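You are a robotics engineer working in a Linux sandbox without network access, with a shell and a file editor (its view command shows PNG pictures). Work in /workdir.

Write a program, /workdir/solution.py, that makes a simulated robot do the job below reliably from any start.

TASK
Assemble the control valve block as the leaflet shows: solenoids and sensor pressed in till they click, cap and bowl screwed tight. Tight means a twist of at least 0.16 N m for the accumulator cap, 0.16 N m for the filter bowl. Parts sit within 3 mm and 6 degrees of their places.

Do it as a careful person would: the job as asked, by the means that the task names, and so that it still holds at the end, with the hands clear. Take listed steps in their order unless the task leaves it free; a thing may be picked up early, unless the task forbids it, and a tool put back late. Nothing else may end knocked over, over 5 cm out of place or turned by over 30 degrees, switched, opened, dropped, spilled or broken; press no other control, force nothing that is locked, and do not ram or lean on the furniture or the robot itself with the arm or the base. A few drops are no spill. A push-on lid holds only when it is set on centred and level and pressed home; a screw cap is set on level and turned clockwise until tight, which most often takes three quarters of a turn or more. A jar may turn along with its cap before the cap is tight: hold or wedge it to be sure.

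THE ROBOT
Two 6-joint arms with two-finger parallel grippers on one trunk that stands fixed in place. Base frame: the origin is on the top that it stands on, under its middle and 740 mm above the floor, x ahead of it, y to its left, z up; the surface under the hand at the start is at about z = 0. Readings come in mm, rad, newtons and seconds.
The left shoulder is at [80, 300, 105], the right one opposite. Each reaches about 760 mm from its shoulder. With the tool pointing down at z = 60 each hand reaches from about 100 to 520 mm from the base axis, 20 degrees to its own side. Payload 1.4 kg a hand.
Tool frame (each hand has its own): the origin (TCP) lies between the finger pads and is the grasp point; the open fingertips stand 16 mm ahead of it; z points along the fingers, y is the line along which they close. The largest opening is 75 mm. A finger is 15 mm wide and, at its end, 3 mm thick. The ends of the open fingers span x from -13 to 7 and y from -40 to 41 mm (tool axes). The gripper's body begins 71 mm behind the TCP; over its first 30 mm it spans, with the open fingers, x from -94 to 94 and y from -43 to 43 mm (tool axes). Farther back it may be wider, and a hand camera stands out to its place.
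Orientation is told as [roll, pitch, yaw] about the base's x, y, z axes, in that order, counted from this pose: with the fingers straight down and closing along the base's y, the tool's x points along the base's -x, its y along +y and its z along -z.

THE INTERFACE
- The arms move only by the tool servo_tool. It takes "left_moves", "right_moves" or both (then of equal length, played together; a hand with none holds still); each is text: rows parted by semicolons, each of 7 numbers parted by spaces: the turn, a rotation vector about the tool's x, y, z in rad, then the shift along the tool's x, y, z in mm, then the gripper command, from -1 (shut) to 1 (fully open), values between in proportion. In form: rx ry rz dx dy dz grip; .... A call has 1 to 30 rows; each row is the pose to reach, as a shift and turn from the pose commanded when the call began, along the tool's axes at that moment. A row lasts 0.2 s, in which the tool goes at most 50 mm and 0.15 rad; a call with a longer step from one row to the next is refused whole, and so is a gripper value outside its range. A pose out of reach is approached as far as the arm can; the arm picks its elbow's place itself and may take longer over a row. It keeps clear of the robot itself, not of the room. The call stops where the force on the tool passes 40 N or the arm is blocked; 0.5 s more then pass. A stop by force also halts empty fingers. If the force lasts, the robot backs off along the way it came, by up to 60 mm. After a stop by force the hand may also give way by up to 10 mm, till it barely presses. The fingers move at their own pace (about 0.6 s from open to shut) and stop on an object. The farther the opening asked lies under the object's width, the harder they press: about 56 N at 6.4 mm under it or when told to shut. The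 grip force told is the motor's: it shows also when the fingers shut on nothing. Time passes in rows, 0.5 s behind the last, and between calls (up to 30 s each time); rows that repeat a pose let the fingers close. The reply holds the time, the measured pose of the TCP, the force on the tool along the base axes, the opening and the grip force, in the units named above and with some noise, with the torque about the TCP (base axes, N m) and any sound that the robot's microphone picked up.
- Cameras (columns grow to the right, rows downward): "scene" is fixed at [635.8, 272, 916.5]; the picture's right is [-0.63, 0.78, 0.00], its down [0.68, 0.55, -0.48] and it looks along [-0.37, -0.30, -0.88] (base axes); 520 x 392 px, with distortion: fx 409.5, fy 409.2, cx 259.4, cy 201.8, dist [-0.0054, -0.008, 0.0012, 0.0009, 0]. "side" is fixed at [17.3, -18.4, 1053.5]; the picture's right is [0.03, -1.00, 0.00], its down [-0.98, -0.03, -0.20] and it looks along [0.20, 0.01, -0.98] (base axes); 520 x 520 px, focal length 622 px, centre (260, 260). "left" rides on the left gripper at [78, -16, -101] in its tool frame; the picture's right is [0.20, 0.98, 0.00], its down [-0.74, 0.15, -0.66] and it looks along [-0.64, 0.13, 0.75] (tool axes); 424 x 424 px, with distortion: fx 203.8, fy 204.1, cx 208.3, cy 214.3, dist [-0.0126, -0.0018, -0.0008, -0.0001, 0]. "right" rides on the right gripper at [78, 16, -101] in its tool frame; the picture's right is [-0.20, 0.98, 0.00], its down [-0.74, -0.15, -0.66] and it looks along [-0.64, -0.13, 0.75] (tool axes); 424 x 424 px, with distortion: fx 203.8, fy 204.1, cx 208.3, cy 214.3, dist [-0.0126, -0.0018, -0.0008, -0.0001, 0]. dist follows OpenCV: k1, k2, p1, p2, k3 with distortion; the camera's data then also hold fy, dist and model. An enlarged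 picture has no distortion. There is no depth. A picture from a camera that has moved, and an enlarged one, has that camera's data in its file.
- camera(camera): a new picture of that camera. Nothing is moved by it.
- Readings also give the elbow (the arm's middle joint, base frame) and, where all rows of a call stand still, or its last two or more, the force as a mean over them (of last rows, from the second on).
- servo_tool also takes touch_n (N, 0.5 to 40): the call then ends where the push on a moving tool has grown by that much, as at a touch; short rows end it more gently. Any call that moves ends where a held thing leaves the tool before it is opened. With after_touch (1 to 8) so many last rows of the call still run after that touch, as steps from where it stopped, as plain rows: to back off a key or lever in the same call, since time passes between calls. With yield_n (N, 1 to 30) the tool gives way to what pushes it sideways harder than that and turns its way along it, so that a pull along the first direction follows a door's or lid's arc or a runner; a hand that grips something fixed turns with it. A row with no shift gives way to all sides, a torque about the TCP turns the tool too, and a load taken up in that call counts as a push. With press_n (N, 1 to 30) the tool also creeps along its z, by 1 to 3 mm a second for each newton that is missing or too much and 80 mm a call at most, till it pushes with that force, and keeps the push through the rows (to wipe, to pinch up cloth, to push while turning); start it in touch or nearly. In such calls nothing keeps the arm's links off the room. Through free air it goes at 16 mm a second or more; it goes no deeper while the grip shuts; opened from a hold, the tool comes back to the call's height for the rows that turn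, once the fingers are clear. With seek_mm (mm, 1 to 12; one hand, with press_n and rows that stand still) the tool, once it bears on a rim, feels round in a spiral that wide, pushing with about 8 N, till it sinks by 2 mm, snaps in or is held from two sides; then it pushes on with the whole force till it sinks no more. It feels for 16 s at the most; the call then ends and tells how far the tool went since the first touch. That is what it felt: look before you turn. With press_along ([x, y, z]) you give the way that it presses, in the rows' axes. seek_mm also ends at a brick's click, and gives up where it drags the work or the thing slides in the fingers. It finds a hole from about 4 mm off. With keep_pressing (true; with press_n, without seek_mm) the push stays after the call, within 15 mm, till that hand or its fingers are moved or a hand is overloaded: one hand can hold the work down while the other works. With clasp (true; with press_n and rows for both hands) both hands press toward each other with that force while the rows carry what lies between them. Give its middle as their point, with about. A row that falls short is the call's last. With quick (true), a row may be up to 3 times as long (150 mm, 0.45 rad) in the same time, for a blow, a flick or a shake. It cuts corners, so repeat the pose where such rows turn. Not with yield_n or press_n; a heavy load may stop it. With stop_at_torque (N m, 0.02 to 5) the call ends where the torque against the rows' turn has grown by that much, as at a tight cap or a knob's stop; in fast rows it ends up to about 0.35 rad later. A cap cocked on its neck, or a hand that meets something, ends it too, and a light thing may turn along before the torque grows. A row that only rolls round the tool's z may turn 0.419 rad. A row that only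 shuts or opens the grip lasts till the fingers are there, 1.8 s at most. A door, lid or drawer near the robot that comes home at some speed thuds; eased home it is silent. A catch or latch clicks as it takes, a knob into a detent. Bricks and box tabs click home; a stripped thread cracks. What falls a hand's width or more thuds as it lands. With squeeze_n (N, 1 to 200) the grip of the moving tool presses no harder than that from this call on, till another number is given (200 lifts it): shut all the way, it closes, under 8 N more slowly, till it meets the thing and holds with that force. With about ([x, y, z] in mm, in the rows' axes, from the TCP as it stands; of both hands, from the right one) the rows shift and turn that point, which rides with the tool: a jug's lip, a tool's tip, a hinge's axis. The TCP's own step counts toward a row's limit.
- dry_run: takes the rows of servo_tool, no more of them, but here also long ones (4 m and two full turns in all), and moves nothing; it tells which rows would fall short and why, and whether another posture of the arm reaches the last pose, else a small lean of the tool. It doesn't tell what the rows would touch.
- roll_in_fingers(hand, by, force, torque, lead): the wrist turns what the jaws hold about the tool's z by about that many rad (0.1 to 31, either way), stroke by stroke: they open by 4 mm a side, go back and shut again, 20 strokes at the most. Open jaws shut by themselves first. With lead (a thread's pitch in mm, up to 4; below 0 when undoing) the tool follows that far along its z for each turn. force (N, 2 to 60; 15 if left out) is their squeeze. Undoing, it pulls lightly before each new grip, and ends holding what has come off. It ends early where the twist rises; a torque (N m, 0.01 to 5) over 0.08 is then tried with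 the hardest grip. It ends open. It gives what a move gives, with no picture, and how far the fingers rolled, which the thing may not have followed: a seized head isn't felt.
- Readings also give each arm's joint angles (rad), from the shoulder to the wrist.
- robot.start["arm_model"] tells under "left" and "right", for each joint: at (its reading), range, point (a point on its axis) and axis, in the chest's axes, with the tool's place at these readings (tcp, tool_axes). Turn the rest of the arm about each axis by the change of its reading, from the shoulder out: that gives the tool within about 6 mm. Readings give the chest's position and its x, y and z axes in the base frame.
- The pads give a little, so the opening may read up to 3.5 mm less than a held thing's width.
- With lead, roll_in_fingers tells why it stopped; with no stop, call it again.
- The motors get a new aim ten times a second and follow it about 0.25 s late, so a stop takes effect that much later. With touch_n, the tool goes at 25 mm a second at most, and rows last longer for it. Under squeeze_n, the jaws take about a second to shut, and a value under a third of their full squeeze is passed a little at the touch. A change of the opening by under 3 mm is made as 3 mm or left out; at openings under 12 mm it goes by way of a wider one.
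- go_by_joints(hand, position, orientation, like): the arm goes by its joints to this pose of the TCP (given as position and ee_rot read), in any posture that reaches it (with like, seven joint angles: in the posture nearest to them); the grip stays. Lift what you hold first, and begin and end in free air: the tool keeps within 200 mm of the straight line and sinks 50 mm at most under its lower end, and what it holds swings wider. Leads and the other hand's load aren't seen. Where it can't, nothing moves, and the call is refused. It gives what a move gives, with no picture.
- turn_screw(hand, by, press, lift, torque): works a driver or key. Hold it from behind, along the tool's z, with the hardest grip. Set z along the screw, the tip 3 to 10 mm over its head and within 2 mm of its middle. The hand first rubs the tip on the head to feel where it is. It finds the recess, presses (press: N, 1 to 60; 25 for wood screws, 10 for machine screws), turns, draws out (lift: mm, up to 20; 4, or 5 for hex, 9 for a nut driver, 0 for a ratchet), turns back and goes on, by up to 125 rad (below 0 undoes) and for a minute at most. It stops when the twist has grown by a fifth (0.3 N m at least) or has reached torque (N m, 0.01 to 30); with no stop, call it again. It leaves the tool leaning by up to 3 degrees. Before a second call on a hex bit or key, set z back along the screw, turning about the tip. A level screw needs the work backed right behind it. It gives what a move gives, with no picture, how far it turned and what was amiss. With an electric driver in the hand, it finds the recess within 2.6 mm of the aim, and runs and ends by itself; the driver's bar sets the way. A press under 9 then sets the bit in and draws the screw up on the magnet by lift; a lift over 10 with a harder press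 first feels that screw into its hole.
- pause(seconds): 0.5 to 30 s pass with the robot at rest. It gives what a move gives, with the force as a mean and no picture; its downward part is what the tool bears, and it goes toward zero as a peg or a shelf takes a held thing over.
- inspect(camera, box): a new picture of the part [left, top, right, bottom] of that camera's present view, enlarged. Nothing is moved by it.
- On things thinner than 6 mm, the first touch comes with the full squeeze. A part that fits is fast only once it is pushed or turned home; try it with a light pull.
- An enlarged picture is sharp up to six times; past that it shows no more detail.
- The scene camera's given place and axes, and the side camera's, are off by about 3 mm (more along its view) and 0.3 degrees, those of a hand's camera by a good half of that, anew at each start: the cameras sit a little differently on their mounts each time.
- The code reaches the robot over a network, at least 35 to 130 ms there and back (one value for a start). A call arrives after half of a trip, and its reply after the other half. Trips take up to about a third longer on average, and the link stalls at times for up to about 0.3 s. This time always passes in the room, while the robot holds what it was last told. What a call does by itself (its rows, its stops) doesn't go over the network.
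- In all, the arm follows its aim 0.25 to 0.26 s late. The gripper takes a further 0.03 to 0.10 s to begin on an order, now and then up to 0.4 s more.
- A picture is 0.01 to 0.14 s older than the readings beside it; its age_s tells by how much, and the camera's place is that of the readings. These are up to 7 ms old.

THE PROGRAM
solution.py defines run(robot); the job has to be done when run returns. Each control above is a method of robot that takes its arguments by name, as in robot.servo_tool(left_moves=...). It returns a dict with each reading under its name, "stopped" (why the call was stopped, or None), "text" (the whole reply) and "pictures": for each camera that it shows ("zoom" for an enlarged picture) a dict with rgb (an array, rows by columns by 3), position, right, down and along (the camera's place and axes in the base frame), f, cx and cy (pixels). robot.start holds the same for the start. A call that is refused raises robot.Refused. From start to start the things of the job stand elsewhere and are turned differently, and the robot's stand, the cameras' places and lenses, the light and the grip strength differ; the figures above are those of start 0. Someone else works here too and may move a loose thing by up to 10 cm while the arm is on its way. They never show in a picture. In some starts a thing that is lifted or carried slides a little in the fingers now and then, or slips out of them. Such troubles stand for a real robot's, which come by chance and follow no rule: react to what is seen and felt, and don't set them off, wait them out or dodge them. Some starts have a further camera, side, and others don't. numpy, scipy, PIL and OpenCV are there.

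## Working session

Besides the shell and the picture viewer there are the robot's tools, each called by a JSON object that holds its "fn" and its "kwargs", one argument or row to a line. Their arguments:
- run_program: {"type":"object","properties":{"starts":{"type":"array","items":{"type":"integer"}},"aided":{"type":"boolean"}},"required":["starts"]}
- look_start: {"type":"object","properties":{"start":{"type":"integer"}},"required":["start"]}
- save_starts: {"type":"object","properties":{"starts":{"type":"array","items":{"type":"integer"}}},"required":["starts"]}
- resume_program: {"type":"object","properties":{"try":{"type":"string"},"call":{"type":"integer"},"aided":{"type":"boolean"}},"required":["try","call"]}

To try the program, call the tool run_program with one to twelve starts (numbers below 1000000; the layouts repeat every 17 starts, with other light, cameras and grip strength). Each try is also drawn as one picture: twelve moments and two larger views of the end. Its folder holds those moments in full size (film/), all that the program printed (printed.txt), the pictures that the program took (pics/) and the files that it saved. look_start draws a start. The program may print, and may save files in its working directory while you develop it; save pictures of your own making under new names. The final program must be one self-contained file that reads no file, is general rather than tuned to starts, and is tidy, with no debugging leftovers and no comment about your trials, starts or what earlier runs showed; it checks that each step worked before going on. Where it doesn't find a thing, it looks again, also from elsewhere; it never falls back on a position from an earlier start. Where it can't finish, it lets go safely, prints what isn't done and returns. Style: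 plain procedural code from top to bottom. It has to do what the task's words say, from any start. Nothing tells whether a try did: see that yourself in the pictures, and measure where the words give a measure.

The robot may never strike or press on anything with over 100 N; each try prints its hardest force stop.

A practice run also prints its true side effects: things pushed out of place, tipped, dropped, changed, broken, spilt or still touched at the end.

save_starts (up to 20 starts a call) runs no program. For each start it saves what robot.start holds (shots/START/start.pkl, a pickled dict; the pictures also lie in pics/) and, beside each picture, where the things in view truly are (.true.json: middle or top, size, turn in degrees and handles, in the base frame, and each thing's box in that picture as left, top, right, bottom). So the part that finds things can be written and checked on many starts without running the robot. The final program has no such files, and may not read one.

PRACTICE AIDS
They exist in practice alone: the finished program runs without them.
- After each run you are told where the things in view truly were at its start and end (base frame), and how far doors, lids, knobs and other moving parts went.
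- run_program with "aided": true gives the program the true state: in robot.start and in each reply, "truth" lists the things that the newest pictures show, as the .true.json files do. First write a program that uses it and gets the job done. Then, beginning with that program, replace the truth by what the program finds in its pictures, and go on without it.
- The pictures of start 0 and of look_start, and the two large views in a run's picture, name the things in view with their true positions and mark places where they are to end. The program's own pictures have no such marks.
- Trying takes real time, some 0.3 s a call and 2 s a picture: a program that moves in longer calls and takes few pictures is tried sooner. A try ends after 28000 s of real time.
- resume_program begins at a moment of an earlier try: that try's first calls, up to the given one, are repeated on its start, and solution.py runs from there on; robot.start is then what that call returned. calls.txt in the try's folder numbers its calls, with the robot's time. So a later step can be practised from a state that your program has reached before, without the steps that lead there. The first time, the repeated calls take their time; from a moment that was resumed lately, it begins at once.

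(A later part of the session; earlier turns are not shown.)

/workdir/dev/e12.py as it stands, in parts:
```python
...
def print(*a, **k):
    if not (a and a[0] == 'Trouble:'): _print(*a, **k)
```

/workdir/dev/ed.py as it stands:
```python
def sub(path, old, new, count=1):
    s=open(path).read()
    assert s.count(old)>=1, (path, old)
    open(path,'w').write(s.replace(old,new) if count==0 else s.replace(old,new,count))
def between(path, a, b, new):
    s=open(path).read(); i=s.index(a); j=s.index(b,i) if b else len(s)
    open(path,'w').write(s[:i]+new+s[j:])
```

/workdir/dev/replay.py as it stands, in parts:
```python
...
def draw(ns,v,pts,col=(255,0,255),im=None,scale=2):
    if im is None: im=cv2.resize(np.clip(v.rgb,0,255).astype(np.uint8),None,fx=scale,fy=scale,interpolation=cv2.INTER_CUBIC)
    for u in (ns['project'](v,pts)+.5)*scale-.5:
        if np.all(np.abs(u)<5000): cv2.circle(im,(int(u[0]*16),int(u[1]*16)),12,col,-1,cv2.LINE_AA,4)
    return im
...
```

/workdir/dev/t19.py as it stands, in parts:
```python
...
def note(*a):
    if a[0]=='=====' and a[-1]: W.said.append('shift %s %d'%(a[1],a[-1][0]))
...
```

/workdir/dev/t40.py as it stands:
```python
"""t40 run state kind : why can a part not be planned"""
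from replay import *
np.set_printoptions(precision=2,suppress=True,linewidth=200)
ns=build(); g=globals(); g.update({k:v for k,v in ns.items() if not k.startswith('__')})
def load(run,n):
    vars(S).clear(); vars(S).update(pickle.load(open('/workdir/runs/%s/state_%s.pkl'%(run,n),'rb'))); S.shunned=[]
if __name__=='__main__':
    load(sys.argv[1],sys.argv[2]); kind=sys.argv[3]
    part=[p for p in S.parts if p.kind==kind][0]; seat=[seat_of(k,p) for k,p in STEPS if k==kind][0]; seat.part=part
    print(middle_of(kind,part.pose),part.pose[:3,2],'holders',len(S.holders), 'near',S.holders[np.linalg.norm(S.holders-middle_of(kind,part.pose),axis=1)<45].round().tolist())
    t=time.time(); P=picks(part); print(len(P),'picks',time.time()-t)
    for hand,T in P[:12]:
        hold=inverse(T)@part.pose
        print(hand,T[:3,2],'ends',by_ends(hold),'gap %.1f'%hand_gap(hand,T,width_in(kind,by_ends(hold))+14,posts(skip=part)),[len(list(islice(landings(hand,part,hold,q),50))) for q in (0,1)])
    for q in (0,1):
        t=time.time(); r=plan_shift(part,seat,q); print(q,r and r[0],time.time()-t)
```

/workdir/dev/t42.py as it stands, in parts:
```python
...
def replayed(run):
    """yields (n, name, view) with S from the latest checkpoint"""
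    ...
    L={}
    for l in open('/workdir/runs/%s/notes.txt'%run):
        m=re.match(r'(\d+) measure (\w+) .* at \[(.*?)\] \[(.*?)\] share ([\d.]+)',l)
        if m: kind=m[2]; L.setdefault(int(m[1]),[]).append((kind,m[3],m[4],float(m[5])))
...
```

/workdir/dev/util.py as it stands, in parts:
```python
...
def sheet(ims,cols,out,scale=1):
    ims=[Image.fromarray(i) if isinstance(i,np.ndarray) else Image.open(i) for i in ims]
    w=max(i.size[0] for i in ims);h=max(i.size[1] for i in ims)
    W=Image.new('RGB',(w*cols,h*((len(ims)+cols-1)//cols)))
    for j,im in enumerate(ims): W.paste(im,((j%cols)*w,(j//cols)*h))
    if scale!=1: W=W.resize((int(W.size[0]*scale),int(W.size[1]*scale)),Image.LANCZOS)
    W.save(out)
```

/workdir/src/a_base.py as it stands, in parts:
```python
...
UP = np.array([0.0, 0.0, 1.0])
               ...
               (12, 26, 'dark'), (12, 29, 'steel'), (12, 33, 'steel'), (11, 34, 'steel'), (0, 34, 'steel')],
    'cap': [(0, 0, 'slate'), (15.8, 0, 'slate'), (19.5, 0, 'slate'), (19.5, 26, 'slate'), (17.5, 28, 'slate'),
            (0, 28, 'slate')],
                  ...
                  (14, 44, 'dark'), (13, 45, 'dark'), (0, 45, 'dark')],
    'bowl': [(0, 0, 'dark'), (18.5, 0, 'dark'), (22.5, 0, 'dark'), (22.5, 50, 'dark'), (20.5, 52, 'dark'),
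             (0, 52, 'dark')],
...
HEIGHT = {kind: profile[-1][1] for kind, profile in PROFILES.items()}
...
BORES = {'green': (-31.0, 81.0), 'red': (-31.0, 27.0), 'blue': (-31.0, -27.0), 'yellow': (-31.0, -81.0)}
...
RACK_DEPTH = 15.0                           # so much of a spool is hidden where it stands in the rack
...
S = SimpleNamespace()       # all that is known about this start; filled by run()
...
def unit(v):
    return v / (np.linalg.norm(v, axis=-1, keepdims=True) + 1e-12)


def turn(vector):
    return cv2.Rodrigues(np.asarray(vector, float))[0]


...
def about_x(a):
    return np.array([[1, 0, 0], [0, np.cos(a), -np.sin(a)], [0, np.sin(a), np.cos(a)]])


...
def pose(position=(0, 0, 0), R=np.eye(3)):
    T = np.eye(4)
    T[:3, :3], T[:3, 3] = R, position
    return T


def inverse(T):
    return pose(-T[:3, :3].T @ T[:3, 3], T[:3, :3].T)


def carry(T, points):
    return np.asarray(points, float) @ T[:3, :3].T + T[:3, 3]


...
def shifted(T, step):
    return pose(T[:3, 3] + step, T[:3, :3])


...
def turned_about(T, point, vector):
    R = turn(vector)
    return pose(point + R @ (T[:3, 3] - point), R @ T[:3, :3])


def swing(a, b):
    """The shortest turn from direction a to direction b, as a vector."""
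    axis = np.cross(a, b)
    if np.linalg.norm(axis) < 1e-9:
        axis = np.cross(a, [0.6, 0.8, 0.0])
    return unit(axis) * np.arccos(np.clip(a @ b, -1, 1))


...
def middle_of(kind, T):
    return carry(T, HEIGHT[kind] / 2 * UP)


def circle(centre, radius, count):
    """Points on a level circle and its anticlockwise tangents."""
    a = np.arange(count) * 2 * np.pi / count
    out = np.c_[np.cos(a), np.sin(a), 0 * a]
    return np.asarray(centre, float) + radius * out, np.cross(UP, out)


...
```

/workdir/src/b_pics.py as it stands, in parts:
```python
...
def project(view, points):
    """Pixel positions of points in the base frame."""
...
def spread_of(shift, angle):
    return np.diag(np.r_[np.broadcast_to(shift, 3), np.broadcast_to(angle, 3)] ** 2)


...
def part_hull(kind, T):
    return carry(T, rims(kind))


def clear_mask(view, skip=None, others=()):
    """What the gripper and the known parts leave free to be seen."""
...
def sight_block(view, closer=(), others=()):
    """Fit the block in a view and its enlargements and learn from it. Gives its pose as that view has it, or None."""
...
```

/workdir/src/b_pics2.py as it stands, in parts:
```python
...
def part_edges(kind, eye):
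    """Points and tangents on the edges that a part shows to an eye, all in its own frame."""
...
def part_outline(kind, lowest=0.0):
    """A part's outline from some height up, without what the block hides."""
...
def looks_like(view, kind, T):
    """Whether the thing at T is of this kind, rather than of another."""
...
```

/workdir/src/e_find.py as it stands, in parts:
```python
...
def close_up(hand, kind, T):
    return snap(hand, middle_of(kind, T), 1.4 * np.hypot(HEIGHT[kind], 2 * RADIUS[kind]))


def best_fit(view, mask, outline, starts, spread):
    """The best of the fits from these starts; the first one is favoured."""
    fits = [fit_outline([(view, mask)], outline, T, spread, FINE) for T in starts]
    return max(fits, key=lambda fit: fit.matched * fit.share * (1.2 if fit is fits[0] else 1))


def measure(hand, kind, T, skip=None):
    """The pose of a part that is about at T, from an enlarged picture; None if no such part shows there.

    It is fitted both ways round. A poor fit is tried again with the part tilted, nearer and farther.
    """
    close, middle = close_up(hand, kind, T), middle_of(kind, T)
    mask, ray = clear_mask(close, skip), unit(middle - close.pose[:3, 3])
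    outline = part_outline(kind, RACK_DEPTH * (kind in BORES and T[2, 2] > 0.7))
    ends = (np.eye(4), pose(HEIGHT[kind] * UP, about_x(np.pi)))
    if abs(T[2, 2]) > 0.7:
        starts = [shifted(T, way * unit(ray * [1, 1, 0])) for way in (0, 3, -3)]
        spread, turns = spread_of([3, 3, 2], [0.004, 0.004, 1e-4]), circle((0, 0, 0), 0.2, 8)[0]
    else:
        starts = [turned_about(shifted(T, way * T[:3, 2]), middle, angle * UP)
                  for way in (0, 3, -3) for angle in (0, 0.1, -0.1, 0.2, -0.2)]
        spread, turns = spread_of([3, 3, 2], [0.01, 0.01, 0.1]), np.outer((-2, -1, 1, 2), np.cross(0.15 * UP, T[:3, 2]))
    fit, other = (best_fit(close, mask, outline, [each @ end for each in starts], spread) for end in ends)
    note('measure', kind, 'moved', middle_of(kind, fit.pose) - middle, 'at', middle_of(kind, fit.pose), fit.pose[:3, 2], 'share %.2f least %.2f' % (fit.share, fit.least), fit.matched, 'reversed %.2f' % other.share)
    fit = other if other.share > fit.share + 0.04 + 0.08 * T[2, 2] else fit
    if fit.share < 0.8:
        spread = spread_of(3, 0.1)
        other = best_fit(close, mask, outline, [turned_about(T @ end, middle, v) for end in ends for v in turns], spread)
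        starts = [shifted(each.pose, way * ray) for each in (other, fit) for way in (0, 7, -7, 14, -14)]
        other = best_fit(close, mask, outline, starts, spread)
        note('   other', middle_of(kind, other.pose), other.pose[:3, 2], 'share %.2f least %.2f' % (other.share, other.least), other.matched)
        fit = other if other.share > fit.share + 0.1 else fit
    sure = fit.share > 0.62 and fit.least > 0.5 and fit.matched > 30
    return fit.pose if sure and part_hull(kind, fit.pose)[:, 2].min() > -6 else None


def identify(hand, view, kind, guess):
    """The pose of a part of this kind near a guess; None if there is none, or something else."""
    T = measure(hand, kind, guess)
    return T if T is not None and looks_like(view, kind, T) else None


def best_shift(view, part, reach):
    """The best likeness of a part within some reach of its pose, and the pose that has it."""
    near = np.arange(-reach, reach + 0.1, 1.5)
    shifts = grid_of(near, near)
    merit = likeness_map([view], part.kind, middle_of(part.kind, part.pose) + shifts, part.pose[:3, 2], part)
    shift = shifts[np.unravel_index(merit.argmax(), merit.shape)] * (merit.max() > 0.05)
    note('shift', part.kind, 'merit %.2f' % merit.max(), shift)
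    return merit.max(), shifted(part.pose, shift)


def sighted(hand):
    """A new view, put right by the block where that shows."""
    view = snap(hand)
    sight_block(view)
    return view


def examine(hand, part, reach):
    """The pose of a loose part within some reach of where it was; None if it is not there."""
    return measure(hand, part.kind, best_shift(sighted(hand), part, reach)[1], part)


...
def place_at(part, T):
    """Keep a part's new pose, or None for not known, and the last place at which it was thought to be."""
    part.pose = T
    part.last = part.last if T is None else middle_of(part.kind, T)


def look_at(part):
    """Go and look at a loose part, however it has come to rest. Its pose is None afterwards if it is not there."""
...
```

View /tmp/a.png

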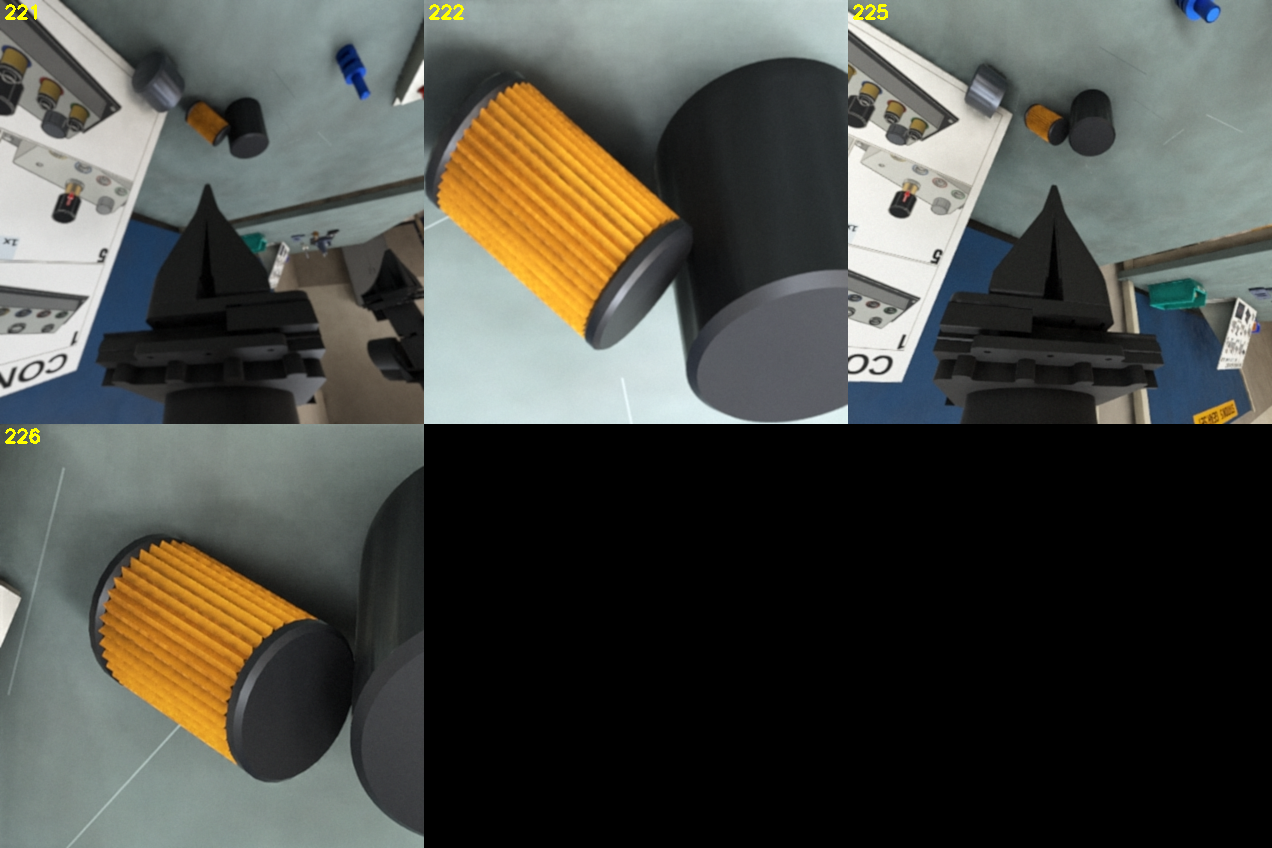

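```bash
cd /workdir/dev; cat > t45.py <<'EOF'
"""t45 run:call:kind ... : new look_at on a logged (whole, close) pair; call = the close-up's"""
from t42 import *
ims=[]
for spec in sys.argv[1:]:
    run,n,kind=spec.split(':'); n=int(n)
    l=[x for x in open('/workdir/runs/%s/notes.txt'%run) if x.startswith('%d measure %s'%(n,kind))][0]
    moved,mid,ax=[np.array(x.split(),float) for x in re.findall(r'\[(.*?)\]',l)]; ax=unit(ax); mid=mid-moved
    for k,name,v in replayed(run):
        if name=='camera': whole=v
        if k==n: break
    sight_block(whole,[v])
    part=[p for p in S.parts if p.kind==kind and not p.fitted][0]
    place_at(part,pose(mid-ax*HEIGHT[kind]/2,turn(swing(UP,ax))))
    ns.update(best_look=lambda *a:('left',None),go_to=lambda *a:None,sighted=lambda h:whole,close_up=lambda *a:v,notice_moves=lambda *a:None,note=lambda *a:print('  ',*a))
    print(spec); t=time.time(); look_at(part); print('  ->',None if part.pose is None else (middle_of(kind,part.pose),part.pose[:3,2]),'%.0fs'%(time.time()-t))
    pts=np.zeros((0,3)) if part.pose is None else carry(part.pose,part_outline(kind)(part.pose,v.pose[:3,3])[0])
    ims.append(cv2.resize(draw(ns,v,pts,scale=1),(400,400)))
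sheet(ims,4,'/tmp/a.png',.85)
EOF
python3 t45.py 036_start12:222:cartridge 036_start12:226:cartridge 036_start1:123:cap 036_start1:127:cap 036_start3:203:cap 036_start3:924:red 036_start10:347:bowl 2>&1 | cut -c1-190
```

```text
036_start12:222:cartridge
   shift cartridge merit 0.03 [ 0. -0.  0.]
   measure cartridge moved [-0.34  0.28 -0.1 ] at [456.66 109.24  22.4 ] [ 0. -0.  1.] share 0.29 least 0.16 42 reversed 0.30
      other [459.34 119.55  13.44] [ 0.01 -0.01  1.  ] share 0.32 least 0.15 47
      candidate cartridge merit 0.39 [470.    97.36  25.89] [-0.46  0.53  0.72]
   measure cartridge moved [-0.49 -0.81  0.37] at [469.51  96.56  26.26] [-0.46  0.53  0.72] share 0.37 least 0.30 76 reversed 0.36
      other [469.76  97.53  24.71] [-0.52  0.46  0.72] share 0.90 least 0.85 182
      like cartridge 0.53 0.08
  -> (array([469.76,  97.53,  24.71]), array([-0.52,  0.46,  0.72])) 3s
036_start12:226:cartridge
   shift cartridge merit 0.20 [1.5 0.  0. ]
   measure cartridge moved [-1.31  3.79  0.44] at [473.69 103.75  14.44] [-0.23  0.97 -0.  ] share 0.43 least 0.38 93 reversed 0.43
      other [476.9  106.85   7.71] [-0.26  0.96  0.07] share 0.43 least 0.34 92
      candidate cartridge merit 0.38 [468.    99.36  25.89] [-0.59  0.38  0.72]
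   measure cartridge moved [ 0.51 -0.11 -0.06] at [468.51  99.26  25.83] [-0.59  0.38  0.72] share 0.40 least 0.38 91 reversed 0.44
      other [468.5   98.62  25.35] [-0.52  0.46  0.72] share 0.93 least 0.92 211
      like cartridge 0.52 0.12
  -> (array([468.5 ,  98.62,  25.35]), array([-0.52,  0.46,  0.72])) 3s
036_start1:123:cap
   shift cap merit 0.31 [-1.5  1.5  0. ]
   measure cap moved [ 0.56  0.53 -0.05] at [214.56 266.92  13.95] [ 0. -0.  1.] share 0.30 least 0.26 59 reversed 0.35
      other [215.62 266.62  14.13] [ 0.25  0.03 -0.97] share 0.46 least 0.42 88
      candidate cap merit 0.39 [212.   267.11  20.11] [-0.35 -0.1   0.93]
   measure cap moved [2.57 0.25 1.94] at [214.57 267.36  22.05] [-0.35 -0.1   0.93] share 0.45 least 0.31 86 reversed 0.53
      other [214.01 266.73  19.6 ] [ 0.31  0.08 -0.95] share 0.52 least 0.49 99
      candidate cap merit 0.24 [212.   273.11  23.63] [-0.29 -0.63  0.72]
   measure cap moved [1.24 0.89 0.74] at [213.24 274.    24.37] [-0.29 -0.63  0.72] share 0.30 least 0.27 57 reversed 0.34
      other [210.81 273.69  24.71] [ 0.12  0.65 -0.75] share 0.38 least 0.36 73
      candidate cap merit 0.24 [214.   261.11  23.63] [-0.59  0.38  0.72]
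   measure cap moved [ 0.57  0.84 -0.5 ] at [214.57 261.95  23.13] [-0.59  0.38  0.72] share 0.35 least 0.32 62 reversed 0.32
      other [214.5  260.98  23.23] [ 0.46 -0.27 -0.85] share 0.49 least 0.45 93
  -> None 4s
036_start1:127:cap
   shift cap merit 0.13 [ 0.  -1.5  0. ]
   measure cap moved [ 0.23  0.76 -0.02] at [209.73 265.65  19.48] [-1.   -0.06  0.  ] share 0.36 least 0.34 65 reversed 0.33
      other [212.95 265.59  16.83] [ 0.94  0.2  -0.26] share 0.40 least 0.36 79
      candidate cap merit 0.42 [212.   265.11  20.11] [-0.35 -0.1   0.93]
   measure cap moved [ 3.84  2.28 -2.09] at [215.84 267.39  18.03] [-0.35 -0.1   0.93] share 0.43 least 0.41 83 reversed 0.51
      other [209.59 264.81  29.58] [-0.33 -0.1   0.94] share 0.56 least 0.53 107
      candidate cap merit 0.26 [216.   261.11  23.63] [-0.59  0.38  0.72]
   measure cap moved [-3.8  -0.12  1.94] at [212.2  261.    25.56] [-0.59  0.38  0.72] share 0.42 least 0.38 74 reversed 0.38
      other [213.68 263.4   27.85] [ 0.55 -0.11 -0.82] share 0.63 least 0.57 119
      like cap 0.27 0.27
      candidate cap merit 0.25 [212.   273.11  23.63] [-0.29 -0.63  0.72]
   measure cap moved [-3.27 -1.43  1.46] at [208.73 271.68  25.09] [-0.29 -0.63  0.72] share 0.39 least 0.30 72 reversed 0.35
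      other [215.   273.17  20.01] [-0.31 -0.49  0.81] share 0.45 least 0.38 86
  -> None 4s
036_start3:203:cap
   shift cap merit 0.33 [1.5 0.  0. ]
   measure cap moved [-3.48  0.7   4.23] at [500.02 200.89  18.23] [-0. -0.  1.] share 0.63 least 0.61 127 reversed 0.58
      other [499.83 200.94  16.67] [ 0.01  0.   -1.  ] share 0.68 least 0.67 141
      like cap 0.39 0.08
  -> (array([500.02, 200.89,  18.23]), array([-0., -0.,  1.])) 1s
036_start3:924:red
   shift red merit 0.12 [0. 0. 0.]
   measure red moved [-1.1   1.57 -0.08] at [266.9  434.57  27.92] [-0.  0.  1.] share 0.87 least 0.64 54 reversed 0.73
      like red 0.18 0.18
      candidate red merit 0.09 [252.   456.53  27.91] [-0.24  0.27  0.93]
   measure red moved [ 0.05 -1.56 -0.14] at [252.05 454.97  27.77] [-0.24  0.27  0.93] share 0.20 least 0.17 33 reversed 0.16
      other [253.49 458.92  21.96] [-0.23  0.06  0.97] share 0.29 least 0.24 51
      candidate red merit 0.08 [256.   424.53  27.91] [ 0.3   0.2  -0.93]
   measure red moved [-1.57  1.53 -0.18] at [254.43 426.06  27.73] [ 0.3   0.2  -0.93] share 0.45 least 0.02 10 reversed 0.69
      other [258.58 428.23  28.3 ] [-0.29 -0.22  0.93] share 0.62 least 0.62 10
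      candidate red merit 0.07 [252.   456.53  23.57] [0.1  0.69 0.72]
   measure red moved [ 0.   -0.35 -0.25] at [252.   456.18  23.32] [0.1  0.69 0.72] share 0.20 least 0.14 33 reversed 0.14
      other [251.02 454.7   25.92] [0.15 0.78 0.6 ] share 0.22 least 0.13 35
  -> None 3s
036_start10:347:bowl
   shift bowl merit 0.10 [-9.  0.  0.]
   measure bowl moved [-0.53  3.84 -0.13] at [ 327.47 -260.42   34.37] [-0.02  1.   -0.  ] share 0.36 least 0.12 31 reversed 0.40
      other [ 326.07 -261.76   36.36] [ 0.    1.   -0.07] share 0.76 least 0.10 150
      candidate bowl merit 0.26 [ 334.   -289.24   22.5 ] [-0. -1.  0.]
   measure bowl moved [-1.45 -2.25  0.86] at [ 332.55 -291.49   23.36] [-0.02 -1.   -0.  ] share 0.23 least 0.05 28 reversed 0.18
      other [ 330.42 -290.88   28.97] [-0.   -1.   -0.05] share 0.64 least 0.05 136
      candidate bowl merit 0.25 [ 316.   -289.24   22.5 ] [-0. -1.  0.]
   measure bowl moved [-1.47 -2.16  0.24] at [ 314.53 -291.41   22.74] [-0.01 -1.   -0.  ] share 0.33 least 0.05 22 reversed 0.27
      other [ 313.88 -290.43   21.22] [-0.   -1.   -0.05] share 0.66 least 0.03 77
      candidate bowl merit 0.19 [ 350.   -289.24   22.5 ] [-0. -1.  0.]
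   measure bowl moved [-2.64 -0.89 -0.83] at [ 347.36 -290.13   21.67] [-0.01 -1.    0.  ] share 0.29 least 0.24 42 reversed 0.26
      other [ 352.34 -289.89   14.78] [ 0.02 -1.   -0.05] share 0.53 least 0.30 92
  -> None 5s
```

View /tmp/a.png

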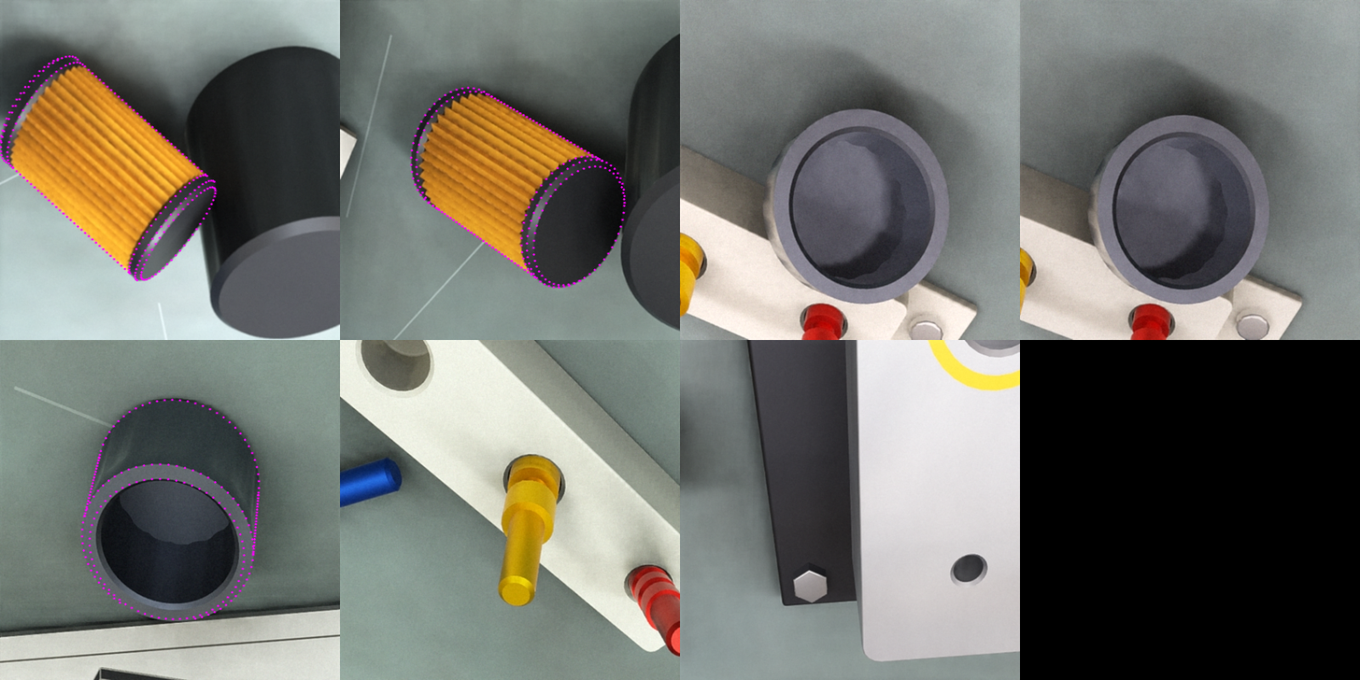

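```bash
cd /workdir/dev; cat > t46.py <<'EOF'
from t42 import *
ims=[]
for run,n,mid,ax in (('036_start3',203,(500,200.9,15),(0,0,-1.)),('036_start1',123,(214,266.7,19.6),(.31,.08,-.95))):
    for k,name,v in replayed(run):
        if name=='camera': whole=v
        if k==n: break
    sight_block(whole,[v]); mid=np.array(mid,float); ax=unit(np.array(ax))
    T=pose(mid-ax*14,turn(swing(UP,ax)))
    def outline(T,eye):
        p,t=part_edges('cap',carry(inverse(T),eye)); k=np.hypot(*p[:,:2].T)>19
        return p[k],t[k],np.zeros((k.sum(),3))
    ray=unit(mid-v.pose[:3,3])
    f=best_fit(v,v.free,outline,[shifted(turned_about(T,mid,w),ray*d) for d in (0,4,-4,8,-8) for w in [np.zeros(3),*circle((0,0,0),.08,6)[0]]],spread_of(3,.1)); print(middle_of('cap',f.pose),f.pose[:3,2],f.share,f.matched, 'eye',carry(inverse(f.pose),v.pose[:3,3]))
    a=np.arange(0,2*np.pi,.01); r=np.arange(12,22,.025)
    P=np.stack([np.outer(r,np.cos(a)),np.outer(r,np.sin(a)),np.zeros((len(r),len(a)))],-1)
    im=cv2.remap(v.rgb,project(v,carry(f.pose,P)).astype(np.float32),None,cv2.INTER_CUBIC); im=np.clip(im*1.8,0,255).astype(np.uint8)
    for x in range(12,22): cv2.putText(im,str(x),(0,(x-12)*40+4),0,.4,(255,255,0)); im[(x-12)*40,20::12]=255
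    ims+=[im,cv2.resize(draw(ns,v,carry(f.pose,outline(f.pose,v.pose[:3,3])[0]),scale=1),(400,400))]
Image.fromarray(np.vstack([np.hstack(ims[:2]),np.hstack(ims[2:])])).save('/tmp/a.png')
EOF
python3 t46.py
```

```text
[499.88 200.92  16.59] [ 0.01  0.   -1.  ] 0.8571428571428571 126 eye [ -66.04  116.25 -196.24]
[213.87 266.15  24.18] [ 0.43  0.07 -0.9 ] 0.7769784172661871 108 eye [  38.56   -4.5  -224.39]
```

View /tmp/a.png

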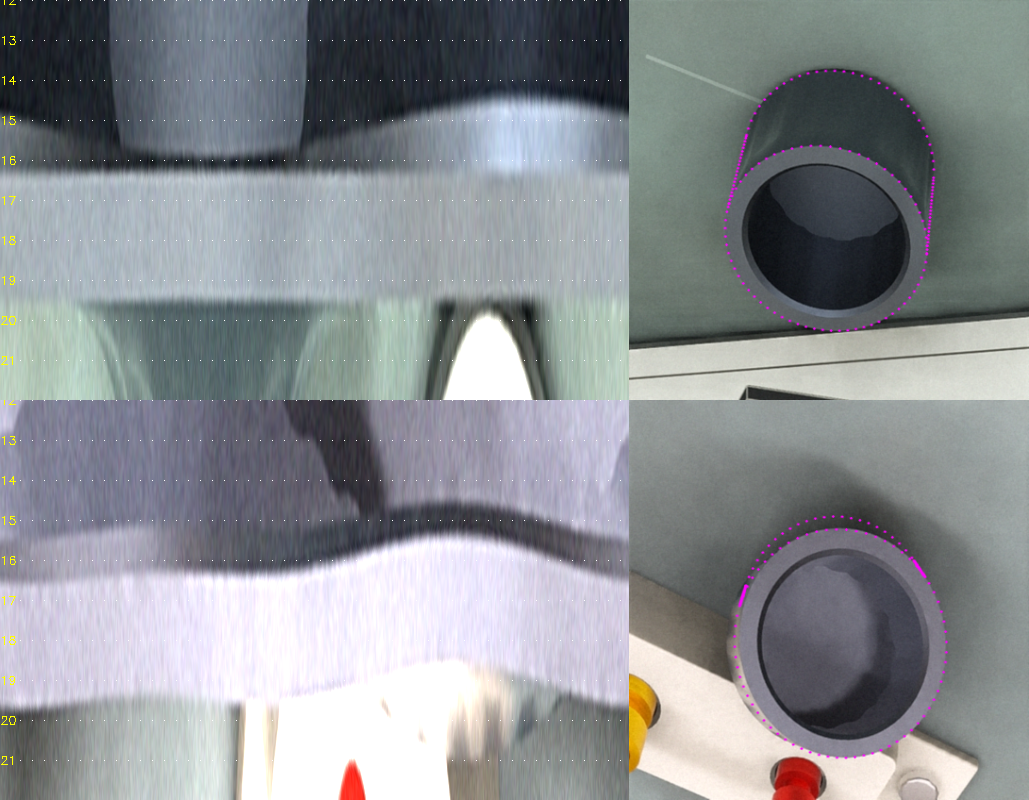

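```bash
cd /workdir; sed -i "s/(15.8, 0, 'slate')/(16.3, 0, 'slate')/; s/(18.5, 0, 'dark')/(19.3, 0, 'dark')/" src/a_base.py; cd dev; python3 t45.py 036_start1:123:cap 036_start1:127:cap 036_start1:131:cap 036_start3:203:cap 036_start1:90:cap 036_start1:96:cap 2>&1 | cut -c1-190
```

```text
036_start1:123:cap
   shift cap merit 0.31 [-1.5  1.5  0. ]
   measure cap moved [ 0.56  0.53 -0.05] at [214.56 266.92  13.95] [ 0. -0.  1.] share 0.30 least 0.26 59 reversed 0.32
      other [215.9  266.83  12.82] [ 0.23  0.01 -0.97] share 0.52 least 0.48 100
      candidate cap merit 0.39 [212.   267.11  20.11] [-0.35 -0.1   0.93]
   measure cap moved [2.57 0.25 1.94] at [214.57 267.36  22.05] [-0.35 -0.1   0.93] share 0.45 least 0.31 86 reversed 0.56
      other [214.74 267.86  18.67] [ 0.32  0.12 -0.94] share 0.58 least 0.56 110
      candidate cap merit 0.24 [212.   273.11  23.63] [-0.29 -0.63  0.72]
   measure cap moved [1.24 0.89 0.74] at [213.24 274.    24.37] [-0.29 -0.63  0.72] share 0.30 least 0.27 57 reversed 0.36
      other [216.07 269.49  22.32] [ 0.48  0.27 -0.83] share 0.91 least 0.87 165
      like cap 0.29 0.34
      candidate cap merit 0.24 [214.   261.11  23.63] [-0.59  0.38  0.72]
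   measure cap moved [ 0.57  0.84 -0.5 ] at [214.57 261.95  23.13] [-0.59  0.38  0.72] share 0.35 least 0.32 62 reversed 0.35
      other [218.53 262.34  18.32] [ 0.5  -0.24 -0.83] share 0.55 least 0.51 105
  -> None 4s
036_start1:127:cap
   shift cap merit 0.13 [ 0.  -1.5  0. ]
   measure cap moved [ 0.23  0.76 -0.02] at [209.73 265.65  19.48] [-1.   -0.06  0.  ] share 0.36 least 0.34 65 reversed 0.35
      other [214.6  265.81  12.21] [0.97 0.22 0.14] share 0.38 least 0.36 85
      candidate cap merit 0.42 [212.   265.11  20.11] [-0.35 -0.1   0.93]
   measure cap moved [ 3.84  2.28 -2.09] at [215.84 267.39  18.03] [-0.35 -0.1   0.93] share 0.43 least 0.41 83 reversed 0.52
      other [214.28 265.68  16.55] [ 0.25  0.   -0.97] share 0.54 least 0.49 104
      candidate cap merit 0.26 [216.   261.11  23.63] [-0.59  0.38  0.72]
   measure cap moved [-3.8  -0.12  1.94] at [212.2  261.    25.56] [-0.59  0.38  0.72] share 0.42 least 0.38 74 reversed 0.36
      other [219.34 262.3   17.86] [ 0.52 -0.23 -0.82] share 0.61 least 0.58 117
      candidate cap merit 0.25 [212.   273.11  23.63] [-0.29 -0.63  0.72]
   measure cap moved [-3.27 -1.43  1.46] at [208.73 271.68  25.09] [-0.29 -0.63  0.72] share 0.39 least 0.30 72 reversed 0.33
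      other [214.94 273.66  18.73] [ 0.29  0.47 -0.83] share 0.54 least 0.52 104
  -> None 3s
036_start1:131:cap
   shift cap merit 0.11 [12.  -1.5  0. ]
   measure cap moved [-1.99 -1.38 -0.33] at [222.51 263.52  19.17] [ 0.97  0.22 -0.  ] share 0.34 least 0.30 69 reversed 0.41
      other [230.68 265.01   9.46] [-0.92  0.02  0.39] share 0.46 least 0.38 86
      candidate cap merit 0.42 [214.   266.88  20.11] [-0.35  0.1   0.93]
   measure cap moved [-0.03  0.24 -0.21] at [213.97 267.12  19.9 ] [-0.35  0.1   0.93] share 0.41 least 0.39 79 reversed 0.56
      other [214.95 265.36  23.35] [ 0.46 -0.12 -0.88] share 0.80 least 0.70 147
      like cap 0.31 0.31
      candidate cap merit 0.30 [216.   270.88  23.63] [-0.59 -0.38  0.72]
   measure cap moved [-3.09  0.44  1.18] at [212.91 271.31  24.81] [-0.59 -0.38  0.72] share 0.40 least 0.36 75 reversed 0.46
      other [216.63 268.66  24.92] [ 0.61  0.13 -0.78] share 0.66 least 0.54 116
      like cap 0.28 0.28
      candidate cap merit 0.26 [212.   258.88  23.63] [-0.29  0.63  0.72]
   measure cap moved [-2.66  1.03  1.09] at [209.34 259.9   24.72] [-0.29  0.63  0.72] share 0.38 least 0.32 75 reversed 0.37
      other [215.77 258.36  20.22] [ 0.35 -0.49 -0.79] share 0.56 least 0.51 104
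  -> None 4s
036_start3:203:cap
   shift cap merit 0.33 [1.5 0.  0. ]
   measure cap moved [-3.48  0.7   4.23] at [500.02 200.89  18.23] [-0. -0.  1.] share 0.63 least 0.61 127 reversed 0.86
      like cap 0.40 0.13
  -> (array([499.86, 200.92,  16.57]), array([ 0.,  0., -1.])) 0s
036_start1:90:cap
   shift cap merit 0.46 [0. 0. 0.]
   measure cap moved [-0.09 -0.56  1.82] at [146.41 279.59  15.82] [-0. -0.  1.] share 0.96 least 0.95 181 reversed 0.62
      like cap 0.62 0.15
  -> (array([146.41, 279.59,  15.82]), array([-0., -0.,  1.])) 0s
036_start1:96:cap
   shift cap merit 0.61 [0. 0. 0.]
   measure cap moved [-0.77  0.45  0.21] at [147.02 279.96  15.53] [-0. -0.  1.] share 0.97 least 0.95 200 reversed 0.67
      like cap 0.70 0.23
  -> (array([147.02, 279.96,  15.53]), array([-0., -0.,  1.])) 0s
```

View /tmp/a.png

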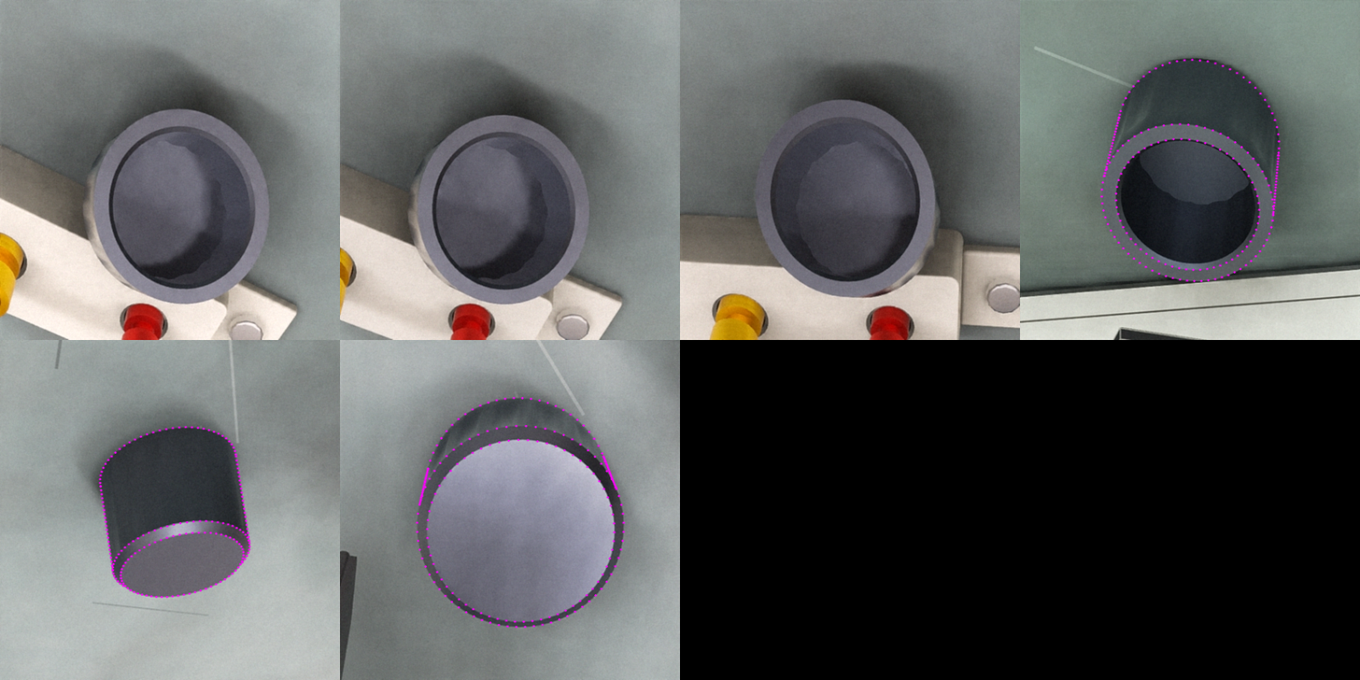

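```bash
cd /workdir; cat > /tmp/edit4.py <<'EOF'
from ed import *
between('src/e_find.py','def measure','def best_shift','''def measure(hand, kind, T, skip=None):
    """The fit of a part that is about at T, in an enlarged picture; None if no such part shows there.

    It is fitted both ways round. A poor fit is bettered by trying the part tilted, nearer and farther.
    """
    close, middle = close_up(hand, kind, T), middle_of(kind, T)
    mask, ray = clear_mask(close, skip), unit(middle - close.pose[:3, 3])
    outline = part_outline(kind, RACK_DEPTH * (kind in BORES and T[2, 2] > 0.7))
    ends = (np.eye(4), pose(HEIGHT[kind] * UP, about_x(np.pi)))
    if abs(T[2, 2]) > 0.7:
        starts = [shifted(T, way * unit(ray * [1, 1, 0])) for way in (0, 3, -3)]
        spread = spread_of([3, 3, 2], [0.004, 0.004, 1e-4])
    else:
        starts = [turned_about(shifted(T, way * T[:3, 2]), middle, angle * UP)
                  for way in (0, 3, -3) for angle in (0, 0.1, -0.1, 0.2, -0.2)]
        spread = spread_of([3, 3, 2], [0.01, 0.01, 0.1])
    fit, other = (best_fit(close, mask, outline, [each @ end for each in starts], spread) for end in ends)
    note('measure', kind, 'moved', middle_of(kind, fit.pose) - middle, 'at', middle_of(kind, fit.pose), fit.pose[:3, 2], 'share %.2f least %.2f' % (fit.share, fit.least), fit.matched, 'reversed %.2f' % other.share)
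    fit = other = other if other.share > fit.share + 0.04 + 0.08 * T[2, 2] else fit
    before, spread = 0.0, spread_of(3, 0.1)
    while before + 0.03 < other.share < 0.8:
        before, T = other.share, other.pose
        starts = [turned_about(T @ end, middle_of(kind, T), T[:3, :3] @ vector)
                  for end in ends for vector in circle((0, 0, 0), 0.2, 8)[0]]
        starts = [shifted(each, way * ray) for each in (best_fit(close, mask, outline, starts, spread).pose, T)
                  for way in (0, 7, -7, 14, -14)]
        other = best_fit(close, mask, outline, starts, spread)
        note('   other', middle_of(kind, other.pose), other.pose[:3, 2], 'share %.2f least %.2f' % (other.share, other.least), other.matched)
        fit = other if other.share > fit.share + 0.1 else fit
    sure = fit.share > 0.62 and fit.least > 0.5 and fit.matched > 30
    return fit if sure and part_hull(kind, fit.pose)[:, 2].min() > -6 else None


def identify(hand, view, kind, guess):
    """The pose of a part of this kind near a guess; None if there is none, or something else."""
    fit = measure(hand, kind, guess)
    plain = fit is not None and kind not in BORES and fit.least > 0.8 and fit.matched > 120
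    return fit.pose if plain or fit is not None and looks_like(view, kind, fit.pose) else None


''')
sub('src/e_find.py',"""    return measure(hand, part.kind, best_shift(sighted(hand), part, reach)[1], part)
""","""    fit = measure(hand, part.kind, best_shift(sighted(hand), part, reach)[1], part)
    return None if fit is None else fit.pose
""")
EOF
PYTHONPATH=dev python3 /tmp/edit4.py; cd dev;  python3 t45.py 036_start1:123:cap 036_start1:127:cap 036_start1:131:cap 036_start12:222:cartridge 036_start12:226:cartridge 036_start3:924:red 036_start10:347:bowl 2>&1 | cut -c1-190
```

```text
036_start1:123:cap
   shift cap merit 0.31 [-1.5  1.5  0. ]
   measure cap moved [ 0.56  0.53 -0.05] at [214.56 266.92  13.95] [ 0. -0.  1.] share 0.30 least 0.26 59 reversed 0.32
      other [215.68 266.94  13.11] [ 0.22  0.02 -0.97] share 0.51 least 0.48 99
      other [218.36 267.67   9.09] [ 0.25  0.03 -0.97] share 0.54 least 0.44 105
      other [215.72 266.8   14.01] [ 0.25  0.02 -0.97] share 0.55 least 0.50 106
      candidate cap merit 0.39 [212.   267.11  20.11] [-0.35 -0.1   0.93]
   measure cap moved [2.57 0.25 1.94] at [214.57 267.36  22.05] [-0.35 -0.1   0.93] share 0.45 least 0.31 86 reversed 0.56
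      other [217.3  267.    21.36] [ 0.55  0.06 -0.84] share 0.88 least 0.79 153
      like cap 0.30 0.33
      candidate cap merit 0.24 [212.   273.11  23.63] [-0.29 -0.63  0.72]
   measure cap moved [1.24 0.89 0.74] at [213.24 274.    24.37] [-0.29 -0.63  0.72] share 0.30 least 0.27 57 reversed 0.36
      other [216.61 269.68  22.9 ] [ 0.53  0.29 -0.8 ] share 0.83 least 0.78 150
      like cap 0.29 0.31
      candidate cap merit 0.24 [214.   261.11  23.63] [-0.59  0.38  0.72]
   measure cap moved [ 0.57  0.84 -0.5 ] at [214.57 261.95  23.13] [-0.59  0.38  0.72] share 0.35 least 0.32 62 reversed 0.35
      other [218.95 262.5   18.36] [ 0.52 -0.23 -0.82] share 0.57 least 0.54 108
      other [212.06 262.88  29.96] [ 0.51 -0.12 -0.85] share 0.63 least 0.58 119
      other [217.48 266.11  23.67] [ 0.63  0.01 -0.78] share 0.99 least 0.99 159
  -> (array([217.48, 266.11,  23.67]), array([ 0.63,  0.01, -0.78])) 5s
036_start1:127:cap
   shift cap merit 0.13 [ 0.  -1.5  0. ]
   measure cap moved [ 0.23  0.76 -0.02] at [209.73 265.65  19.48] [-1.   -0.06  0.  ] share 0.36 least 0.34 65 reversed 0.35
      other [211.03 266.95  18.63] [-1.    0.1   0.02] share 0.37 least 0.36 67
      candidate cap merit 0.42 [212.   265.11  20.11] [-0.35 -0.1   0.93]
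   measure cap moved [ 3.84  2.28 -2.09] at [215.84 267.39  18.03] [-0.35 -0.1   0.93] share 0.43 least 0.41 83 reversed 0.52
      other [209.59 264.81  29.58] [-0.33 -0.1   0.94] share 0.56 least 0.53 107
      other [216.42 266.28  22.29] [ 0.53  0.04 -0.84] share 0.88 least 0.85 158
  -> (array([216.42, 266.28,  22.29]), array([ 0.53,  0.04, -0.84])) 3s
036_start1:131:cap
   shift cap merit 0.11 [12.  -1.5  0. ]
   measure cap moved [-1.99 -1.38 -0.33] at [222.51 263.52  19.17] [ 0.97  0.22 -0.  ] share 0.34 least 0.30 69 reversed 0.41
      other [228.15 263.92  13.93] [-0.95  0.32 -0.  ] share 0.41 least 0.35 67
      candidate cap merit 0.42 [214.   266.88  20.11] [-0.35  0.1   0.93]
   measure cap moved [-0.03  0.24 -0.21] at [213.97 267.12  19.9 ] [-0.35  0.1   0.93] share 0.41 least 0.39 79 reversed 0.56
      other [214.95 265.36  23.35] [ 0.46 -0.12 -0.88] share 0.80 least 0.70 147
      like cap 0.31 0.31
      candidate cap merit 0.30 [216.   270.88  23.63] [-0.59 -0.38  0.72]
   measure cap moved [-3.09  0.44  1.18] at [212.91 271.31  24.81] [-0.59 -0.38  0.72] share 0.40 least 0.36 75 reversed 0.46
      other [214.34 270.4   26.43] [ 0.52  0.2  -0.83] share 0.53 least 0.40 89
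      other [215.85 268.77  25.82] [ 0.6   0.13 -0.79] share 0.60 least 0.51 103
      other [217.06 266.83  24.51] [ 0.63  0.01 -0.78] share 0.93 least 0.89 168
  -> (array([217.06, 266.83,  24.51]), array([ 0.63,  0.01, -0.78])) 4s
036_start12:222:cartridge
   shift cartridge merit 0.03 [ 0. -0.  0.]
   measure cartridge moved [-0.34  0.28 -0.1 ] at [456.66 109.24  22.4 ] [ 0. -0.  1.] share 0.29 least 0.16 42 reversed 0.30
      other [456.36 108.35  22.42] [-0.19  0.    0.98] share 0.33 least 0.19 49
      other [456.78 108.78  22.24] [-0.02  0.14  0.99] share 0.34 least 0.18 50
      candidate cartridge merit 0.39 [470.    97.36  25.89] [-0.46  0.53  0.72]
   measure cartridge moved [-0.49 -0.81  0.37] at [469.51  96.56  26.26] [-0.46  0.53  0.72] share 0.37 least 0.30 76 reversed 0.36
      other [469.76  97.5   24.74] [-0.52  0.46  0.72] share 0.89 least 0.84 179
  -> (array([469.76,  97.5 ,  24.74]), array([-0.52,  0.46,  0.72])) 3s
036_start12:226:cartridge
   shift cartridge merit 0.20 [1.5 0.  0. ]
   measure cartridge moved [-1.31  3.79  0.44] at [473.69 103.75  14.44] [-0.23  0.97 -0.  ] share 0.43 least 0.38 93 reversed 0.43
      other [474.09 102.86  16.8 ] [ 0.01 -1.    0.09] share 0.45 least 0.34 103
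      candidate cartridge merit 0.38 [468.    99.36  25.89] [-0.59  0.38  0.72]
   measure cartridge moved [ 0.51 -0.11 -0.06] at [468.51  99.26  25.83] [-0.59  0.38  0.72] share 0.40 least 0.38 91 reversed 0.44
      other [468.34  99.07  25.48] [-0.53  0.39  0.75] share 0.75 least 0.65 171
      other [468.5   98.63  25.34] [-0.52  0.46  0.72] share 0.93 least 0.90 210
  -> (array([468.5 ,  98.63,  25.34]), array([-0.52,  0.46,  0.72])) 3s
036_start3:924:red
   shift red merit 0.12 [0. 0. 0.]
   measure red moved [-1.1   1.57 -0.08] at [266.9  434.57  27.92] [-0.  0.  1.] share 0.87 least 0.64 54 reversed 0.73
      like red 0.18 0.18
      candidate red merit 0.09 [252.   456.53  27.91] [-0.24  0.27  0.93]
   measure red moved [ 0.05 -1.56 -0.14] at [252.05 454.97  27.77] [-0.24  0.27  0.93] share 0.20 least 0.17 33 reversed 0.16
      other [250.69 454.75  27.38] [-0.25  0.1   0.96] share 0.27 least 0.21 48
      other [249.02 454.76  28.15] [-0.13  0.22  0.97] share 0.24 least 0.21 43
      candidate red merit 0.08 [256.   424.53  27.91] [ 0.3   0.2  -0.93]
   measure red moved [-1.57  1.53 -0.18] at [254.43 426.06  27.73] [ 0.3   0.2  -0.93] share 0.45 least 0.02 10 reversed 0.69
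      other [259.16 428.39  28.72] [-0.49 -0.28  0.83] share 1.00 least 1.00 57
      like red 0.09 0.09
      candidate red merit 0.07 [252.   456.53  23.57] [0.1  0.69 0.72]
   measure red moved [ 0.   -0.35 -0.25] at [252.   456.18  23.32] [0.1  0.69 0.72] share 0.20 least 0.14 33 reversed 0.14
      other [252.27 456.53  22.33] [0.05 0.58 0.81] share 0.20 least 0.16 34
  -> None 4s
036_start10:347:bowl
   shift bowl merit 0.10 [-9.  0.  0.]
   measure bowl moved [-0.53  3.84 -0.13] at [ 327.47 -260.42   34.37] [-0.02  1.   -0.  ] share 0.36 least 0.12 31 reversed 0.40
      other [ 326.2  -261.87   34.87] [ 0.    1.   -0.07] share 0.78 least 0.10 152
      other [ 324.76 -261.75   36.3 ] [ 0.    1.   -0.07] share 0.77 least 0.12 153
      candidate bowl merit 0.26 [ 340.   -289.24   22.5 ] [-0. -1.  0.]
   measure bowl moved [-3.34 -2.27 -0.15] at [ 336.66 -291.51   22.35] [-0.02 -1.   -0.  ] share 0.21 least 0.05 27 reversed 0.19
      other [ 337.27 -290.56   21.73] [-0.   -1.   -0.05] share 0.53 least 0.08 102
      other [ 339.91 -290.33   16.32] [-0.   -1.   -0.05] share 0.57 least 0.12 93
      other [ 336.78 -290.55   21.36] [-0.   -1.   -0.05] share 0.53 least 0.07 102
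      candidate bowl merit 0.25 [ 320.   -289.24   22.5 ] [-0. -1.  0.]
   measure bowl moved [ 0.7  -2.16  0.25] at [ 320.7  -291.4    22.75] [-0.01 -1.   -0.  ] share 0.32 least 0.02 23 reversed 0.22
      other [ 318.95 -290.7    26.39] [-0.   -1.   -0.05] share 0.73 least 0.02 106
      other [ 322.39 -290.43   20.38] [-0.   -1.   -0.05] share 0.70 least 0.02 94
      candidate bowl merit 0.19 [ 330.   -265.24   34.5 ] [0.2  0.98 0.  ]
   measure bowl moved [-0.22 -1.92  0.14] at [ 329.78 -267.16   34.64] [0.2  0.98 0.  ] share 0.25 least 0.14 53 reversed 0.37
      other [ 329.84 -262.27   29.58] [ 0.    1.   -0.07] share 0.80 least 0.10 152
  -> None 6s
```

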